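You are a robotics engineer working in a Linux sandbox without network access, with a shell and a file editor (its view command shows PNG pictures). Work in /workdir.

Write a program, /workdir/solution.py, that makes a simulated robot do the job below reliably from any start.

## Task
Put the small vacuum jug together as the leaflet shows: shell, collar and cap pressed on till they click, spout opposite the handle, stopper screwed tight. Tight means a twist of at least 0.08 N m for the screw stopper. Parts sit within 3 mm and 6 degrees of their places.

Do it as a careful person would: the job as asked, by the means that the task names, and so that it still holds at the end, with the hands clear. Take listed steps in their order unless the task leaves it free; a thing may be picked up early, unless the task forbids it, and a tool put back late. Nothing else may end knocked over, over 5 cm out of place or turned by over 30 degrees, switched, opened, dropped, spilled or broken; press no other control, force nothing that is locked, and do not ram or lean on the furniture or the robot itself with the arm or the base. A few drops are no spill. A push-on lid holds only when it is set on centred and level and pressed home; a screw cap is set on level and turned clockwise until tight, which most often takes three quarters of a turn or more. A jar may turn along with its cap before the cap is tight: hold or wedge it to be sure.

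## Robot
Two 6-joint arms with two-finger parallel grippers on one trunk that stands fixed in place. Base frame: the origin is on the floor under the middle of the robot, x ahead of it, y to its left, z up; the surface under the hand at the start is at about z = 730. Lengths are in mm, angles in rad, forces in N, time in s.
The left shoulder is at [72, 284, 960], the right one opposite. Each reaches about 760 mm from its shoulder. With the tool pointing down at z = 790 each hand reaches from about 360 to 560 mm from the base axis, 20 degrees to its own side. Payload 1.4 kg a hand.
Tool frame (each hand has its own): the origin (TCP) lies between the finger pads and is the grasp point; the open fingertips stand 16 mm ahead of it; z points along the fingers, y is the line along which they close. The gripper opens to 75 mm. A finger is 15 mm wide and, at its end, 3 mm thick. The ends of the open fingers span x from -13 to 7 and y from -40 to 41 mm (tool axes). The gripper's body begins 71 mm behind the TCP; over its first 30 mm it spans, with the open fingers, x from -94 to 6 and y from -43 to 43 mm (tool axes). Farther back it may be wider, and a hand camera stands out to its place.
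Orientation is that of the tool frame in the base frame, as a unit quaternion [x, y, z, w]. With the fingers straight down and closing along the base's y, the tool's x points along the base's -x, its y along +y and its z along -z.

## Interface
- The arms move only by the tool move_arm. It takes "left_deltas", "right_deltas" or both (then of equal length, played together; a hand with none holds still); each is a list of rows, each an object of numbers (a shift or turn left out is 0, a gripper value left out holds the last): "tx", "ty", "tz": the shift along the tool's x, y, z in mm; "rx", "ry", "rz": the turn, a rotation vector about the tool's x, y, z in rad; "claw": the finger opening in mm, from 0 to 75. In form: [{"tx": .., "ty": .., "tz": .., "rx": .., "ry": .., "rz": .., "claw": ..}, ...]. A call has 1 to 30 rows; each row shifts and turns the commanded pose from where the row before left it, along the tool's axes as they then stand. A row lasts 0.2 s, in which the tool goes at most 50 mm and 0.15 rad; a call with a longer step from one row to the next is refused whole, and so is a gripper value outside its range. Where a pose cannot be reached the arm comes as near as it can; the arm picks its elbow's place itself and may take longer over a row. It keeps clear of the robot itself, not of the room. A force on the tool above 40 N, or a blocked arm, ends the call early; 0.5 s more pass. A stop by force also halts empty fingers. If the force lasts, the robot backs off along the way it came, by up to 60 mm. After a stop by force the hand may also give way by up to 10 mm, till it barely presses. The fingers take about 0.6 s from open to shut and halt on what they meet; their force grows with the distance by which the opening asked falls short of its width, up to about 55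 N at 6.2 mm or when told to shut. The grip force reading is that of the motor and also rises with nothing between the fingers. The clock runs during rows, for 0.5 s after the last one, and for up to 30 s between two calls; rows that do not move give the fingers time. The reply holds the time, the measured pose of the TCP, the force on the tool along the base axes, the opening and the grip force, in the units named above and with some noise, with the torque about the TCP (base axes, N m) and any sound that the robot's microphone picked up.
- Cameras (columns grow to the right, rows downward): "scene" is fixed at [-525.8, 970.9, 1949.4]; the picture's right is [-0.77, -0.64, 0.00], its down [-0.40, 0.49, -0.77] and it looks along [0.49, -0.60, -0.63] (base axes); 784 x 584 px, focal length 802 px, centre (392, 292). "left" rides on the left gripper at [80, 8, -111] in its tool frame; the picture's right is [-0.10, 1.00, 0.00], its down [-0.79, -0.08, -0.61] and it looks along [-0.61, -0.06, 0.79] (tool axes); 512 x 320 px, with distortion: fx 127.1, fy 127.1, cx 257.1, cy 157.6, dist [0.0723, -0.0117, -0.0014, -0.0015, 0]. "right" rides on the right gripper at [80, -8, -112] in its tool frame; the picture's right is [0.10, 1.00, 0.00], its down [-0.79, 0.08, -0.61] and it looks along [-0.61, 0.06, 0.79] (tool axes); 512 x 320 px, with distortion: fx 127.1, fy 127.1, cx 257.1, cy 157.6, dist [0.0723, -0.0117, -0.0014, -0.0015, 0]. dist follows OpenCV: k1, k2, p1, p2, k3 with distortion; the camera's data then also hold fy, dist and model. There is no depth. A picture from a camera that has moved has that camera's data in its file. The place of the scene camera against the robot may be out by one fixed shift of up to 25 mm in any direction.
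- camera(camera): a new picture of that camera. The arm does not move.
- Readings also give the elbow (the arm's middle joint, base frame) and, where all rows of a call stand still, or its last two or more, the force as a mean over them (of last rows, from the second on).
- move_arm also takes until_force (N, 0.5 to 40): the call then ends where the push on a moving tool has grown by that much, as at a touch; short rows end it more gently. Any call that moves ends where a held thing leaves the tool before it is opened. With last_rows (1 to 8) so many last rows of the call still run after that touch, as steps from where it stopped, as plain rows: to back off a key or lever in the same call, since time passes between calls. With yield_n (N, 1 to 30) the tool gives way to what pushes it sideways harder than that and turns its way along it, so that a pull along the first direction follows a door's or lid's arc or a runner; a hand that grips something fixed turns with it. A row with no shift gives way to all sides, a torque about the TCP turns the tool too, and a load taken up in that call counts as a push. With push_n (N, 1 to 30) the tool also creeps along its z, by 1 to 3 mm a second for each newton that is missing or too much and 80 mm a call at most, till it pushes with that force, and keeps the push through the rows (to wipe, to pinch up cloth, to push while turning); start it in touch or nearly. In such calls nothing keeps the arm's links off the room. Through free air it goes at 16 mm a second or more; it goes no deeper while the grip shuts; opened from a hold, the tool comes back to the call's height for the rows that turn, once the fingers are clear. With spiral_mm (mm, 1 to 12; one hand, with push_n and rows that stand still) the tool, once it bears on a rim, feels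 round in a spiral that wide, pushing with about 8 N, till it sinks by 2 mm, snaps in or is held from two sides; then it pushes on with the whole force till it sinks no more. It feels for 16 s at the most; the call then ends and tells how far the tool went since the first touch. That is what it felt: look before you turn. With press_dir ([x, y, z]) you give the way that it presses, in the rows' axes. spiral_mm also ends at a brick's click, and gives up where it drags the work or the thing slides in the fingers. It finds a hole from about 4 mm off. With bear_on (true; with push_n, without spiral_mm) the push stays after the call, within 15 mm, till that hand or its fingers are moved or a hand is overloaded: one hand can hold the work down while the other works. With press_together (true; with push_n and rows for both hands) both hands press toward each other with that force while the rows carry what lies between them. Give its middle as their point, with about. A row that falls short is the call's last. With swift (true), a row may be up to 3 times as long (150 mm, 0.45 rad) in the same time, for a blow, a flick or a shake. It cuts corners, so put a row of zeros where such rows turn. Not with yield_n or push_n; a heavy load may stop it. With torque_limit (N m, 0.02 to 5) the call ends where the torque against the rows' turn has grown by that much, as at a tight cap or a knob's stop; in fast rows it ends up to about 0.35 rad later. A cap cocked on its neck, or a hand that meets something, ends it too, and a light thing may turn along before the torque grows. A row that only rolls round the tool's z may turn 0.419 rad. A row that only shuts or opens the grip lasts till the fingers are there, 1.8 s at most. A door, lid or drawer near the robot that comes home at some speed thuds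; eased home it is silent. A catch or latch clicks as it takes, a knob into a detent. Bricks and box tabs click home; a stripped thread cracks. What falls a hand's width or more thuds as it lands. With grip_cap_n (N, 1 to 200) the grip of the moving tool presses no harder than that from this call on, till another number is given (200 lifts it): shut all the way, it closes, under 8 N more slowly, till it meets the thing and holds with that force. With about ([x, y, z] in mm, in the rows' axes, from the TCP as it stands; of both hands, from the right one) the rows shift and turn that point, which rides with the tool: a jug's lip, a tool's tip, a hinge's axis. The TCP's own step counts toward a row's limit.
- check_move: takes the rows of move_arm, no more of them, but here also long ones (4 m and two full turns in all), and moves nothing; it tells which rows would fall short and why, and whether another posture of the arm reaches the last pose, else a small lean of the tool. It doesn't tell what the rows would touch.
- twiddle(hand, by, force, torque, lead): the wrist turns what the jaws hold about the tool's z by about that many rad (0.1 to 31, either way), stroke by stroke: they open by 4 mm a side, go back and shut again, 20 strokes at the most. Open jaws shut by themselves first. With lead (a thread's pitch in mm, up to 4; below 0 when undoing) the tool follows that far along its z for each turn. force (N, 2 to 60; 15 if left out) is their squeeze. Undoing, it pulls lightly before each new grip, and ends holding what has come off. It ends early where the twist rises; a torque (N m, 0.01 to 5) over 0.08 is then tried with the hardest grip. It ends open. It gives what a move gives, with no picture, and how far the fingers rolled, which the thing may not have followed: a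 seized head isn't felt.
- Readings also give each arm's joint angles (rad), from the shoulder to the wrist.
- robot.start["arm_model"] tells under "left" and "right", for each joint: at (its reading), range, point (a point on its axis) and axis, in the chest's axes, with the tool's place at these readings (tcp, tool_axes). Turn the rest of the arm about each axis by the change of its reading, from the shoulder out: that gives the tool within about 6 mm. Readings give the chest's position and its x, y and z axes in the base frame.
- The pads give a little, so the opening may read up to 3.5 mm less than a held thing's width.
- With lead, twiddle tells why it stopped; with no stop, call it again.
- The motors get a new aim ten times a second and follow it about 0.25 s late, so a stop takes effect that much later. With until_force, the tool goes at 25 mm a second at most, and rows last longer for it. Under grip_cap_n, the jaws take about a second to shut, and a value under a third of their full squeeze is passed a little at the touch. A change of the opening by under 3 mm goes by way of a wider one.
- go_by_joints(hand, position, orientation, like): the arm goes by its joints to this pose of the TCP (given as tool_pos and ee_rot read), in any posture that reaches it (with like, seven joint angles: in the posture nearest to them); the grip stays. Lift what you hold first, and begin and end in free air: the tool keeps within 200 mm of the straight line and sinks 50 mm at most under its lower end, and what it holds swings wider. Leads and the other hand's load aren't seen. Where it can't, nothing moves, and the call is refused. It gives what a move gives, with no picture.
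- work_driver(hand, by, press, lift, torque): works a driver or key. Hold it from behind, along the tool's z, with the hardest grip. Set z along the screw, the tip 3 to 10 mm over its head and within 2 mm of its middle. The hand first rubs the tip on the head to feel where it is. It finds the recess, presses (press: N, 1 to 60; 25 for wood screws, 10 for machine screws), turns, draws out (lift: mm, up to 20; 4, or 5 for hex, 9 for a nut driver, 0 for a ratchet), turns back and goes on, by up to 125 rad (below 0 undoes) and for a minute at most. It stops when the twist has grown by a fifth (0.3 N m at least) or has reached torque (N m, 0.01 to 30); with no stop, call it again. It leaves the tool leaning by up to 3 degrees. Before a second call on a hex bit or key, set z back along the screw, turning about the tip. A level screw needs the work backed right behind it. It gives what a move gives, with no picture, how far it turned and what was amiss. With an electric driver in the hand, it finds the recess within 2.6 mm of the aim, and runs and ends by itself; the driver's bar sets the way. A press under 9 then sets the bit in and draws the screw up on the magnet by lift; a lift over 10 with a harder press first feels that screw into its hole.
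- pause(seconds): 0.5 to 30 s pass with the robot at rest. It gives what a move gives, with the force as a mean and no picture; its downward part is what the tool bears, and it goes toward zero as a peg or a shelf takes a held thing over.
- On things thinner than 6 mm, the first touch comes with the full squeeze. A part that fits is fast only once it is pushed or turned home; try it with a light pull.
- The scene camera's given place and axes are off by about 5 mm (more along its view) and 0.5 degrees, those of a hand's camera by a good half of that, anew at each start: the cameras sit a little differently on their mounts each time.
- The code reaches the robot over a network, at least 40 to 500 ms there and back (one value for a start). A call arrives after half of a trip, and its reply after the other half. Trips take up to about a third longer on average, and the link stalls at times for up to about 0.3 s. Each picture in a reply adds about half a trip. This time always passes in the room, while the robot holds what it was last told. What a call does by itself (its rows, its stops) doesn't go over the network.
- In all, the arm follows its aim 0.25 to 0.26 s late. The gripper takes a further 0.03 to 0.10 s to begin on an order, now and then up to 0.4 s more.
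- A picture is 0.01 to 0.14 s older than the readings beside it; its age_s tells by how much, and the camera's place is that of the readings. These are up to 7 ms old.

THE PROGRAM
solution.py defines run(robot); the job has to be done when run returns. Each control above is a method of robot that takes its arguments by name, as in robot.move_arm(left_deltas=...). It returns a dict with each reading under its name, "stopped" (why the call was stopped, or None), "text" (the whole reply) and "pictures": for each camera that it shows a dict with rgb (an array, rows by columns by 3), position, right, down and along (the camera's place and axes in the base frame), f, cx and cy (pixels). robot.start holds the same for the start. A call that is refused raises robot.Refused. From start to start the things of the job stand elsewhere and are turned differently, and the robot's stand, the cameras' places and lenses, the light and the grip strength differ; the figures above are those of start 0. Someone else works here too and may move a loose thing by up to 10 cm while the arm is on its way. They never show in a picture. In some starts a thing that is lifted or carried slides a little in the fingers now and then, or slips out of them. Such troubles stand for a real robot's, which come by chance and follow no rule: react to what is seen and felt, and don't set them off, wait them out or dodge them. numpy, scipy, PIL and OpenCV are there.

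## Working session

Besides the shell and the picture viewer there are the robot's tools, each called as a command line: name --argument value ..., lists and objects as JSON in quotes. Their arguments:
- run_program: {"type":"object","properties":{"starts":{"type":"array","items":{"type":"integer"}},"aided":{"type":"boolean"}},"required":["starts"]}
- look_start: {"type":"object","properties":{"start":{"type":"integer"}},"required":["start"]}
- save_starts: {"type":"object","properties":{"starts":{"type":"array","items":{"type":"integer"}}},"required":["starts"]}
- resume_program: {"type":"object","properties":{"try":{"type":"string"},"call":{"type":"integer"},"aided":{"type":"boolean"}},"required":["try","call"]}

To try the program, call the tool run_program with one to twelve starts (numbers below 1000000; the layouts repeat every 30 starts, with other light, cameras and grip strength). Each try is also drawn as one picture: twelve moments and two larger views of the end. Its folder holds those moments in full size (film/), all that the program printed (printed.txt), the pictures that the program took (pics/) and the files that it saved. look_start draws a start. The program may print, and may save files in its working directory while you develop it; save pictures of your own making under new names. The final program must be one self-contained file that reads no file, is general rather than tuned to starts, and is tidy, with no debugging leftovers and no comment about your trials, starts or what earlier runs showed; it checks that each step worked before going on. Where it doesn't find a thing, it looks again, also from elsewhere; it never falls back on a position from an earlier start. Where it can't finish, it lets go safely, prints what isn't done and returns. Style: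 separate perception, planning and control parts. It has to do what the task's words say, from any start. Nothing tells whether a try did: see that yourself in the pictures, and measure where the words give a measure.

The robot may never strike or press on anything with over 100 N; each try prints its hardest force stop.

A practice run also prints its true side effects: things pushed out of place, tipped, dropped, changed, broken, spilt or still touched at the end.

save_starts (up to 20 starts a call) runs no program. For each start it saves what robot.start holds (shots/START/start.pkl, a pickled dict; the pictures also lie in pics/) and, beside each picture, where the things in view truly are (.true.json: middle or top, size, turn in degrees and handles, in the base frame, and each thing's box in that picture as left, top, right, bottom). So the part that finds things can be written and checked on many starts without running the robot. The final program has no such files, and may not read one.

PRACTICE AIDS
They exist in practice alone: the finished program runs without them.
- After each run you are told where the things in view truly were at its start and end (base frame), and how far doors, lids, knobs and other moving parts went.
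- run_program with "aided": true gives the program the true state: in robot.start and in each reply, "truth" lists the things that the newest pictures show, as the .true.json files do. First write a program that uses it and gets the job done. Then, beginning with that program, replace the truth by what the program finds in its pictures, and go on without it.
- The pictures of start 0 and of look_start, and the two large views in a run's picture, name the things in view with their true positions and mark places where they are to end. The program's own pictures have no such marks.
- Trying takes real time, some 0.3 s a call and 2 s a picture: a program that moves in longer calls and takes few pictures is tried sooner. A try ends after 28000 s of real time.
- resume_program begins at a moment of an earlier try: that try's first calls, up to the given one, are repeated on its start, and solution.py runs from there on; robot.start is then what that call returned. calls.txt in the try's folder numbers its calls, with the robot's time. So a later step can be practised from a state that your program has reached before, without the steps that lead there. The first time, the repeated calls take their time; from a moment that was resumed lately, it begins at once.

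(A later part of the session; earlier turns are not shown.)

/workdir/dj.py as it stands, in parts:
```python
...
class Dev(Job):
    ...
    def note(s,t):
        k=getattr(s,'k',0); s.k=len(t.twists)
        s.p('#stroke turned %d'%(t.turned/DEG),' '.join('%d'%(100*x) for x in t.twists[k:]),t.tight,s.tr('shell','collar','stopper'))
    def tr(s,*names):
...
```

```bash
cd /workdir; for s in 108 109; do echo == $s; grep -E "#stroke" runs/040_start$s/out.txt | cut -c1-420 | head -6; done; for s in 126 133 134 136 141 142 143; do echo == $s; grep -E "#stroke" runs/044_start$s/out.txt | sed -E 's/\(-?[0-9]+,-?[0-9]+//g; s/ t0\)//g; s/#stroke turned //; s/ z742-890//; s/ z876-917//' | cut -c1-300 | tail -2; done
```

```text
== 108
[398] #stroke turned 140 14 16 12 9 11 9 10 16 13 18 20 14 False  shel(525,172 z742-890 y101 t0) coll(519,202 z876-917 y99 t0) stop(521,193 z914-941 y-24 t0)
[423] #stroke turned 279 12 10 9 7 11 7 14 14 16 15 18 14 False  shel(526,171 z742-890 y99 t0) coll(521,202 z876-917 y97 t0) stop(522,193 z912-939 y-162 t0)
[447] #stroke turned 420 14 10 11 7 7 9 13 11 21 13 16 16 9 False  shel(526,170 z742-890 y96 t0) coll(523,201 z876-917 y94 t0) stop(524,192 z911-938 y59 t0)
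[486] #stroke turned 560 11 14 9 7 8 7 13 10 12 14 12 12 16 7 11 14 18 16 17 13 16 9 13 14 8 14 False  shel(521,156 z742-890 y72 t0) coll(530,185 z876-917 y70 t0) stop(527,177 z909-936 y-81 t0)
[532] #stroke turned 606 18 11 16 16 17 15 15 17 14 26 14 22 17 23 25 21 13 33 True  shel(505,170 z742-890 y43 t0) coll(527,191 z876-917 y41 t0) stop(521,185 z909-936 y-125 t0)
== 109
[350] #stroke turned 159 13 10 7 10 9 8 6 9 11 6 8 10 11 9 False  shel(453,271 z742-890 y-121 t0) coll(437,244 z876-917 y-122 t0) stop(441,251 z913-940 y-48 t0)
[373] #stroke turned 320 11 9 7 10 6 8 6 7 8 8 12 7 4 8 False  shel(452,271 z742-890 y-122 t0) coll(436,244 z876-917 y-123 t0) stop(441,252 z912-939 y152 t0)
[399] #stroke turned 480 12 10 10 9 6 9 9 3 7 6 6 8 6 7 False  shel(461,251 z742-890 y160 t0) coll(432,261 z876-917 y159 t0) stop(440,258 z911-938 y-8 t0)
[464] #stroke turned 625 5 8 12 3 8 6 10 9 6 6 7 9 12 9 6 7 9 10 5 10 10 8 5 7 12 9 8 8 7 9 5 10 12 17 15 16 19 14 19 17 21 18 21 22 21 23 19 21 20 23 19 25 20 22 30 True  shel(461,250 z742-890 y159 t0) coll(433,262 z876-917 y157 t0) stop(441,258 z909-936 y-150 t0)
== 126
[396] 480 6 9 10 8 7 9 8 12 10 7 11 8 14 13 False  shel y133 coll y136 stop z910-937 y69
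[428] 544 9 12 10 7 8 9 14 15 15 16 20 20 18 19 16 22 20 22 19 23 22 23 22 33 True  shel y131 coll y135 stop z909-936 y6
== 133
[357] 480 4 8 7 4 9 9 8 7 8 7 7 9 10 6 False  shel y-61 coll y-61 stop z910-937 y147
[392] 545 4 7 9 9 7 7 11 11 16 13 16 16 20 18 21 17 21 19 20 22 25 22 20 17 35 True  shel y-63 coll y-63 stop z909-936 y84
== 134
[377] 480 9 12 9 11 10 9 10 16 12 15 False  shel y-92 coll y-94 stop z910-937 y-38
[410] 544 13 11 13 10 12 12 14 15 19 19 20 23 17 20 22 25 22 26 22 23 20 20 22 34 True  shel y-94 coll y-96 stop z909-936 y-101
== 136
[367] 480 5 10 8 9 4 8 6 10 7 9 13 4 7 4 False  shel y70 coll y73 stop z910-937 y172
[404] 548 9 6 8 7 8 6 10 10 11 15 13 16 16 17 17 19 21 20 16 16 19 22 20 20 22 28 True  shel y68 coll y71 stop z909-936 y105
== 141
[334] 480 2 9 11 7 4 6 10 4 7 9 9 6 5 4 False  shel y59 coll y58 stop z910-937 y-86
[370] 547 9 9 8 9 9 8 9 11 16 15 17 20 16 20 19 18 19 20 19 24 21 21 22 24 21 22 32 True  shel y56 coll y54 stop z909-936 y-151
== 142
[414] 480 10 5 6 5 7 5 6 9 3 9 8 8 3 8 False  shel y149 coll y151 stop z910-937 y-20
[448] 548 8 6 6 6 5 10 8 9 12 13 14 16 19 16 16 21 16 19 21 22 23 23 24 24 23 26 True  shel y145 coll y148 stop z909-936 y-86
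== 143
[392] 480 7 9 7 7 2 4 5 5 7 7 4 11 5 4 False  shel y-45 coll y-47 stop z910-937 y147
[426] 545 7 9 7 4 6 10 12 7 16 14 16 14 15 20 18 21 22 19 20 25 22 17 21 23 30 True  shel y-48 coll y-49 stop z909-936 y84
```

```bash
cd /workdir; sed -n '/MOVE buffer/,/^\[52\]/p' runs/044_start126/out.txt | cut -c1-190 | head -40; cat rp.log | wc -l; python - <<'EOF'
import re,glob
for f in sorted(glob.glob('rp/044_start*/out.txt')):
    last=None
    for l in open(f):
        if 'MOVE' in l: last=None; mv=l.split()[3:6]
        m=re.search(r'^\[(\d+)\].*look (\w+).*\{(\w+) (\S+) (\S+) (\S+) (-?\d+)\}',l)
        if m:
            v=[float(x) for x in m.groups()[3:]]
            if last and (abs(v[1]-last[1])>1.8 or abs(v[2]-last[2])>1.8 or abs((v[3]-last[3]+180)%360-180)>2.5): print(f[12:15],m[1],m[3],'dpitch %.0f dz %.1f dx %.1f dyaw %.0f'%(v[0]-last[0],v[1]-last[1],v[2]-last[2],(v[3]-last[3]+180)%360-180))
            last=v
EOF
```

```text
[39] MOVE buffer left pitch 27 az 29 [636.6 241.8 730.0] -> [392.8 35.4 742.0]
[40] take/grip/fingers l [275.5 480.1 1105.7] F [0.0 0.3 -0.3] gap 74.9  
[41] grip/go/travel l [573.3 247.5 1042.9] F [-6.3 0.1 -2.0] gap 74.9  
[42] grip/go/travel l [631.3 242.6 775.8] F [0.9 0.2 1.5] gap 74.9  
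[43]   look left buff 0.67/1.0  | true [635.0 248.0] z730-746 t0 err [-0.3 -6.9 -0.0]
[44] take/grip/line l [630.2 241.0 753.3] F [3.8 -0.7 -0.6] gap 74.9  
[45] grip/settle/sway l [632.2 242.4 751.2] F [0.8 -1.0 0.1] gap 74.9  
[46]   look left buff 0.56/1.0  | true [635.0 248.0] z730-746 t0 err [-0.5 -7.3 -0.0]
[47] grip/settle/sway l [634.5 241.4 744.3] F [-5.9 0.8 -0.7] gap 74.9  
[48] grip/settle/sway l [633.1 240.3 748.8] F [-5.5 1.4 -0.2] gap 74.9  
[49] grip/settle/sway l [633.2 240.8 745.3] F [3.0 -0.3 -0.5] gap 74.9  
[50] grip/settle/sway l [638.2 240.5 749.0] F [-4.8 0.3 -0.5] gap 74.9  
[51] grip/settle/sway l [637.7 239.7 751.7] F [5.7 -1.4 0.4] gap 74.9  
[51] trouble the hand does not get to the buffer  buff(635,248 z730-746 y-25 t0)
[51] STATE t51 t=189 cpu=24 rss=367
[52] recover/free_hands/relax l [636.4 240.0 750.0] F [-7.7 1.1 0.5] gap 74.9  
[61] MOVE buffer left pitch 27 az -45 [635.5 241.1 730.0] -> [392.8 35.4 742.0]
[62] take/grip/fingers l [638.0 238.4 796.1] F [1.8 -0.3 -2.7] gap 74.9  
[63] grip/go/travel l [633.5 238.7 785.0] F [-11.2 0.4 0.1] gap 74.9  
[64]   look left buff 0.90/1.0  | true [635.0 248.0] z730-746 t0 err [0.8 -5.9 -0.0]
[65] take/grip/line l [634.4 243.6 757.4] F [0.0 -0.5 2.0] gap 74.9  
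[66] grip/settle/sway l [632.4 244.3 747.2] F [5.3 0.0 -1.7] gap 74.9  
[67]   look left buff 0.67/1.0  | true [635.0 248.0] z730-746 t0 err [1.1 -5.4 -0.0]
[68] grip/settle/sway l [634.9 243.5 745.7] F [-1.6 -0.3 -0.7] gap 74.9  
[69] grip/settle/sway l [637.2 242.8 750.1] F [-3.8 -0.8 -0.4] gap 74.9  
[70] grip/settle/sway l [641.4 241.8 755.2] F [-3.8 -0.2 0.1] gap 74.9  
[71] grip/settle/sway l [634.3 242.0 745.0] F [-4.0 -0.4 -0.8] gap 74.9  
[72] grip/settle/sway l [638.8 242.0 748.4] F [0.6 0.2 -0.3] gap 74.9  
[73] take/grip/fingers l [638.7 242.0 748.4] F [-0.7 0.4 0.2] gap 52.8  
[74] insist/step/take l [636.3 241.5 770.5] F [-1.0 -0.1 -2.9] gap 52.8  
[75]   look left buff 0.71/1.0  pinch[0.7 -1.4 18.2] | true [634.0 250.0] z751-768 t1 err [1.5 -6.6 0.5]
[76] go/park/travel r [311.1 -483.3 1091.3] F [0.0 0.9 -3.4] gap 74.9  
[77] go/park/travel r [274.5 -492.9 1103.8] F [0.5 1.1 -2.3] gap 74.9  
[78] bring/go/travel l  off[-5.2 3.7 72.6] lean[1.6 -1.3] F [-0.4 -0.3 2.1] gap 52.8  
[79] bring/go/travel l  off[-4.9 3.4 22.6] lean[0.7 -0.6] F [0.6 1.0 1.6] gap 52.8  
[80] watch/<genexpr>/travel r  off[-4.9 3.0 22.1] lean[0.6 -0.6] F [0.5 0.3 2.7] gap 74.9  
[81]   look right foot 0.70/0.8 shel 0.00/0.2 line 0.00/0.3 buff 0.60/0.8  off[-3.0 1.3 20.9] lean[-0.9 0.5] pinch[-0.4 -0.2 19.3] | true [389.0 43.0] z762-778 t1 err [0.6 -6.2 0.9]
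[82]   look left foot 0.53/0.7 buff 0.59/1.0  off[-3.7 2.1 20.2] lean[-0.1 -0.3] pinch[0.0 -0.6 18.6] | true [389.0 43.0] z762-778 t1 err [0.1 -5.5 0.2]
[83] tap/glide/sway l  off[-0.5 0.0 12.5] lean[-0.6 0.3] F [-1.9 1.5 0.9] gap 52.8  
[84] thread/tap/sway l  off[-0.1 0.2 11.1] lean[-0.5 0.4] F [1.1 0.0 -1.1] gap 52.8  
3
133 197 coll dpitch -1 dz -1.0 dx -2.4 dyaw 0
134 30 buff dpitch -2 dz 1.7 dx -1.9 dyaw 0
```

```bash
cd /workdir; cat ed.py; cat src/d_find.py; sed -n '1,128p' src/a_model.py | grep -vE '^\s*$' | head -120
```

```text
def sub(f,a,b,n=1):
    f='/workdir/src/'+{'a':'a_model','b':'b_world','c':'c_fit','d':'d_find','e':'e_plan','f':'f_control','g':'g_job'}[f]+'.py' if len(f)==1 else f
    s=open(f).read(); assert s.count(a)>=1,(f,a); assert n==0 or s.count(a)==n,(f,a,s.count(a)); open(f,'w').write(s.replace(a,b))
def between(f,a,b,new):
    f='/workdir/src/'+{'a':'a_model','b':'b_world','c':'c_fit','d':'d_find','e':'e_plan','f':'f_control','g':'g_job'}[f]+'.py' if len(f)==1 else f
    s=open(f).read(); assert s.count(a)==1,(a,s.count(a)); i=s.index(a); j=s.index(b,i+1) if b else len(s); open(f,'w').write(s[:i]+new+s[j:])


REGION = np.array([[130, -680], [830, 680]])


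def table_points(picture, height, step):
    """The points within the region, so high above the table, that every `step`th pixel shows; and those pixels."""
    pixels = np.mgrid[4:picture.size[0] - 4:step, 4:picture.size[1] - 4:step].reshape(2, -1).T
    lens = np.column_stack([np.diag(picture.focal), picture.centre])
    rays = cv2.undistortPoints(pixels[:, None].astype(float), np.vstack([lens, UP]), picture.dist)[:, 0]
    camera = picture.frame[0]
    rays = np.column_stack([rays, np.ones(len(rays))]) @ camera.R.T
    points = camera.p + rays * (TABLE + height - camera.p[2]) / np.minimum(rays[:, 2:], -1e-6)
    inside = ((points[:, :2] > REGION[0]) & (points[:, :2] < REGION[1])).all(1)
    return points[inside], pixels[inside]


def colour_maps(picture):
    """How much (0 to 1) each pixel looks like the table's wood, and like each colour of part."""
    points, pixels = table_points(picture, 0, 6)
    pixels = pixels[(np.abs(points[:, :2] - [400, 0]) < [220, 450]).all(1)]
    sample = picture.smooth[pixels[:, 1], pixels[:, 0]] if len(pixels) > 20 else picture.smooth.reshape(-1, 3)
    warmth = sample[:, 0] - sample[:, 2]
    wood = np.median(sample[warmth >= np.median(warmth)], 0)
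    r, g, b = np.moveaxis(np.log((picture.smooth + 8) / (wood + 8)), 2, 0)
    pale, red, dark, dim = np.clip([(b - r - 0.25 * np.minimum(r, 0) - 0.1) / 0.25, (r - g - 0.15) / 0.25,
                                    (-r - 0.45) / 0.4, -r / 0.5], 0, 1).astype(np.float32)
    pale *= 1 - red
    return {"wood": (1 - np.maximum(pale, red)) * (1 - 0.4 * dark), "red": red,
            "black": np.maximum(dark * (0.6 + 0.4 * pale) * (1 - red), 0.5 * pale * dim),
            "white": pale * (1 - dim), "metal": pale * (1 - dark)}


class Template:
    """What a part at a pose would show in a picture: its edges, its colour, and wood round its bottom.

    A rough template takes no heed of what hides the part, and puts up with a pixel's error.
    """

    CUES = ((3.0, 0.45, 1.0), (1.0, 0.5, 0.85), (1.5, 0.6, 0.95))  # worth, level that tells nothing, best level

    def __init__(self, picture, name, pose, rough=False):
        camera, shape = picture.frame[0], SHAPES[name]
        self.picture, self.rough, eye = picture, rough, pose.local(camera.p)
        self.pixel = np.linalg.norm(eye - UP * shape.height / 2) / picture.focal[0]
        self.worth = np.clip((2 * shape.bound / self.pixel - 8) / 20, 0, 1.5)
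        edge, tangents, outward, weights, ids = shape.body_outline(eye, max(shape.bound / (6 if rough else 12), 1.5 * self.pixel))
        along = np.subtract(*(picture.project(camera.local(pose.apply(points))) for points in (edge + tangents, edge)))
        bins = np.round(np.arctan2(along[:, 0], -along[:, 1]) / np.pi * len(picture.edges)).astype(int) % len(picture.edges)

        skin, normals, shown = shape.skin(eye)
        if shape.colour == "metal":
            shown = shown * np.clip(3 * normals @ pose.R[2], 1e-3, 1)
        skin = skin[np.searchsorted(np.cumsum(shown), (np.arange(24) + 0.5) / 24 * shown.sum())]

        sight = unit(edge - eye)
        ground = edge + max(4, 2.5 * self.pixel) * unit(outward - sight * (outward * sight).sum(1)[:, None])
        low = (ids < CREASE) & (pose.apply(edge)[:, 2] < TABLE + 45) & ~crosses(shape.profile, ground + 200 * sight, eye)

        self.cues = []
        for points, w, layers in (edge, weights, bins), (skin, np.ones(len(skin)), shape.colour), (ground[low], np.ones(low.sum()), "wood"):
            points = pose.apply(points)
            seen = np.ones(len(points), bool) if rough else picture.shows(camera.local(points)) & ~hidden(picture, points, name)
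            self.cues.append((camera.local(points[seen]).astype(np.float32), w[seen] / max(w.sum(), 1e-6),
                              layers if isinstance(layers, str) else layers[seen]))

    def scores(self, shifts):
        """How much the picture speaks for the part (above 0) or against it, at each shift from the pose.

        It speaks against it only as far as it shows wood there, for something unknown may hide the part.
        """
        picture, total, level = self.picture, np.zeros(len(shifts)), 0
        moved = (shifts @ picture.frame[0].R)[:, None].astype(np.float32)
        edges = picture.wide_edges if self.rough else picture.edges
        for (points, w, layers), (worth, neutral, best) in zip(self.cues, self.CUES):
            if len(points):
                u, v = np.clip(np.round(picture.project(points + moved)).astype(int), 0, picture.size - 1).T
                level = w @ (picture.colours[layers][v, u] if isinstance(layers, str) else edges[layers[:, None], v, u]) / w.sum()
                total += worth * w.sum() * np.log((np.minimum(level, best) + 0.1) / (neutral + 0.1))
        return self.worth * np.where(total > 0, total, total * level)

    def best(self, reach):
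        """The highest score within so many mm of the pose, and the shift that has it."""
        steps = np.linspace(-reach, reach, 3 + 2 * min(int(reach / (0.7 * self.pixel)), 10))
        shifts = np.stack(np.meshgrid(steps, steps, [0]), -1).reshape(-1, 3)
        scores = self.scores(shifts)
        return scores.max(), shifts[scores.argmax()]


def likely_poses(picture, name, rest, count=4):
    """The places on the table where the picture may show a part that rests in this attitude, with their scores."""
    middle = rest.apply(UP * SHAPES[name].height / 2)
    points, _ = table_points(picture, middle[2] - TABLE, 2)
    cells = np.round(unit(points - picture.frame[0].p)[:, :2] / 0.25).astype(int) @ [1, 100]
    scores = np.zeros(len(points))
    for cell in np.unique(cells):
        here = points[cells == cell]
        template = Template(picture, name, rest.shifted(here.mean(0) - middle), rough=True)
        if template.worth > 0.15:
            scores[cells == cell] = template.scores(here - here.mean(0)) / template.worth
    found = []
    while len(found) < count and scores.max(initial=0) > 0:
        point = points[scores.argmax()]
        score, shift = Template(picture, name, rest.shifted(point - middle)).best(8)
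        found.append((score, rest.shifted(point + shift - middle)))
        scores[np.linalg.norm(points - point, axis=1) < 35] = 0
    return [(score, pose) for score, pose in found if score > 0.2]


class Lead(NamedTuple):
    """A place where one picture may show a part. The pose is kept in the camera's frame."""

    name: str
    picture: Picture
    seen: Pose
    rest: Pose

    @property
    def pose(self):
        """The pose on the table, by what is now known of the camera."""
        camera, middle = self.picture.frame[0], UP * SHAPES[self.name].height / 2
        ray = (camera @ self.seen).apply(middle) - camera.p
        return self.rest.shifted(camera.p + ray * (self.rest.apply(middle)[2] - camera.p[2]) / ray[2] - self.rest.apply(middle))


class Search:
    """Finds the missing parts in a growing album of pictures, and drops parts that the album speaks against.

    A first match may be wrong, so with each new picture the filter goes back and takes in the whole album anew.
    """

    SURE = 2.0

    def __init__(self, world):
        self.world, self.album, self.leads = world, [], []
        self.before, self.found, self.dropped = world.memory(), {}, set()

    def add(self, picture):
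        world = self.world
        self.album.append(picture)
        self.refit()
        picture.colours = colour_maps(picture)
        picture.wide_edges = np.array([cv2.blur(cv2.dilate(layer, np.ones((3, 3))), (3, 3)) for layer in picture.edges])
        for name in world.loose():
            if self.score(name, world.pose(name), 5) < -self.SURE:
                world.forget(name)
                self.found.pop(name, None)
                self.dropped.add(name)
        self.restage()
        for name in world.missing():
            rest = standing([0, 0])
            self.leads += [Lead(name, picture, picture.frame[0].inv() @ pose, rest) for _, pose in likely_poses(picture, name, rest)]
        while self.accept():
            self.restage()

    def refit(self, fine=False):
        """Fits the album, beginning with the pictures that show most parts found in others."""
        world = self.world
        world.recall(self.before)
        for name in self.dropped:
            world.forget(name)
        for lead in self.found.values():
            self.tie(lead)

        def links(picture):
            return sum(outline.share for outline in outlines(world, picture, list(world.parent))
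                       if outline.name not in self.found or self.found[outline.name].picture is not picture)

        album = sorted(self.album, key=links, reverse=True)
        for closely, picture in itertools.product((False, True)[:1 + fine], album):
            fit_picture(world, picture, list(world.parent), closely)
        self.restage()

    def next_place(self):
        """Where to look from near by: at the best lead that is left, or else where the table was seen least."""
        if self.leads:
            return self.leads.pop(0).pose.p
        points = np.mgrid[200:750:50, -450:600:50, TABLE:TABLE + 1].reshape(3, -1).T + 15 * UP
        seen = DICE.uniform(0, 0.2, len(points)) + cdist(points[:, :2], self.world.known).min(1) / 600 if len(self.world.known) else 0
        for picture in self.album:
            local = picture.frame[0].local(points)
            seen = seen + (picture.shows(local) & ~hidden(picture, points)) * picture.focal[0] / np.linalg.norm(local, axis=1)
        return points[seen.argmin()]

    def restage(self):
        for picture in self.album:
            stage(self.world, picture)

    def score(self, name, pose, reach=8):
        return sum(Template(picture, name, pose).best(reach)[0] for picture in self.album)

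    def vacant(self, lead):
        middles = {name: self.world.pose(name).apply(UP * SHAPES[name].height / 2) for name in self.world.parent}
        middle, radius = lead.pose.apply(UP * SHAPES[lead.name].height / 2), SHAPES[lead.name].radius
        return all(np.linalg.norm((other - middle)[:2]) > 0.7 * (radius + SHAPES[name].radius) for name, other in middles.items())

    def accept(self):
        """Takes in the parts whose leads are clearly better than any other part at that place."""
        world, missing = self.world, self.world.missing()
        self.leads = [lead for lead in self.leads if lead.name in missing and self.vacant(lead)]
        rated = sorted(((self.score(lead.name, lead.pose), lead) for lead in self.leads), key=lambda r: -r[0])
        self.leads = [lead for score, lead in rated if score > -self.SURE / 2]
        for score, lead in rated:
            if score > self.SURE and all(score > self.score(other, standing(lead.pose.p)) + self.SURE / 2
                                         for other in missing if other != lead.name):
                self.found[lead.name] = lead
                self.tie(lead)
                for picture in sorted(self.album, key=lambda p: p is not lead.picture):
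                    fit_picture(world, picture, [lead.name], fine=False)
                return True
        return False

    def tie(self, lead):
        """Puts a part into the filter, with its place tied to the camera that saw it."""
        world, name = self.world, lead.name
        stage(world, lead.picture)
        world.put_on_table(name, lead.pose, 60, lug_known=False)
        outline = Outline(lead.picture, name, *world.frame(name, lead.picture.joints))
        tie = outline.drift @ outline.G
        world.update(lambda _: (tie.T @ tie, np.zeros(len(world.x))), 1)
"""Assembles the small vacuum jug with two soft, uncalibrated arms.
Model:      shapes of the parts and of the robot, and the arms' kinematics.
Perception: finds the parts and fits their outlines in the pictures; one filter holds
            the parts' poses together with the errors of the arms and cameras.
Planning:   chooses grips, the place of the jug, viewpoints and free paths.
Control:    moves the arms against their friction, and grips, sets on and presses.
Job:        the leaflet's steps, each checked before the next one begins.
Lengths are in mm, angles in rad. "World" is the base frame with the table top at TABLE.
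"""
import contextlib
import copy
import functools
import itertools
from typing import NamedTuple
import cv2
import numpy as np
from scipy.spatial import ConvexHull
from scipy.spatial.distance import cdist
from scipy.spatial.transform import Rotation
# ======================================================================================
# Model
# ======================================================================================
TABLE = 730.0
HANDS = ("left", "right")
OTHER = {"left": "right", "right": "left"}
UP = np.array([0.0, 0.0, 1.0])
DEG = np.pi / 180
OPEN, SHUT = 75.0, 1.0
DICE = np.random.default_rng(0)
def unit(v):
    return v / np.maximum(np.linalg.norm(v, axis=-1, keepdims=True), 1e-9)
def wrap(angle):
    return (angle + np.pi) % (2 * np.pi) - np.pi
def skew(v):
    return np.array([[0, -v[2], v[1]], [v[2], 0, -v[0]], [-v[1], v[0], 0.0]])
def rot(vector):
    angle = np.linalg.norm(vector)
    k = skew(np.asarray(vector) / max(angle, 1e-12))
    return np.eye(3) + np.sin(angle) * k + (1 - np.cos(angle)) * k @ k
def rotvec(matrix):
    return Rotation.from_matrix(matrix).as_rotvec()
def nearest_rotation(matrix):
    u, _, v = np.linalg.svd(np.array(matrix, float))
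    return u @ v
def heading(v):
    return np.arctan2(v[1], v[0])
class Pose:
    """A rigid placement: position p and rotation matrix R."""
    def __init__(self, p=(0, 0, 0), R=np.eye(3)):
        self.p, self.R = np.array(p, float), np.array(R, float)
    def __matmul__(self, other):
        return Pose(self.apply(other.p), self.R @ other.R)
    def inv(self):
        return Pose(-self.R.T @ self.p, self.R.T)
    def apply(self, points):
        return np.asarray(points) @ self.R.T + self.p
    def local(self, points):
        return (np.asarray(points) - self.p) @ self.R
    def shifted(self, shift):
        return Pose(self.p + shift, self.R)
    @property
    def yaw(self):
        return heading(self.R[:, 0])
    @property
    def tilt(self):
        return np.arccos(np.clip(self.R[2, 2], -1, 1))
def standing(xy, yaw=0.0, height=0.0):
    """An upright pose on the table, or `height` above it."""
    return Pose([xy[0], xy[1], TABLE + height], rot(UP * yaw))
def crosses(profile, points, eye):
    """Whether the lines from the points to the eye meet the surface swept by a profile."""
    a, d = profile, np.roll(profile, -1, 0) - profile
    nr, nz = np.where(np.abs(d[:, 1]) < 1e-3, 1e-3, d[:, 1]), -d[:, 0]
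    ray = unit(eye - points)
    u = nr * a[:, 0] + nz * (a[:, 1] - points[:, 2:])
    v = -nz * ray[:, 2:]
    qa = nr ** 2 * (ray[:, :2] ** 2).sum(1)[:, None] - v * v
    qb = nr ** 2 * (ray[:, :2] * points[:, :2]).sum(1)[:, None] - u * v
    qc = nr ** 2 * (points[:, :2] ** 2).sum(1)[:, None] - u * u
    disc = qb * qb - qa * qc
    hit = np.zeros(len(points), bool)
    for sign in (-1, 1):
        t = (-qb + sign * np.sqrt(np.maximum(disc, 0))) / np.where(qa == 0, 1e-12, qa)
        r, z = (u + t * v) / nr, points[:, 2:] + t * ray[:, 2:]
        s = ((r - a[:, 0]) * d[:, 0] + (z - a[:, 1]) * d[:, 1]) / (d * d).sum(1)
        hit |= ((disc > 0) & (t > 0) & (r > 0) & (s >= 0) & (s <= 1)).any(1)
    return hit
RIM, FLANK, LUG, CREASE = 0, 50, 100, 150
class Shape:
    """A solid of revolution about z, standing on z = 0, perhaps with a lug (handle or spout) toward +x.
```

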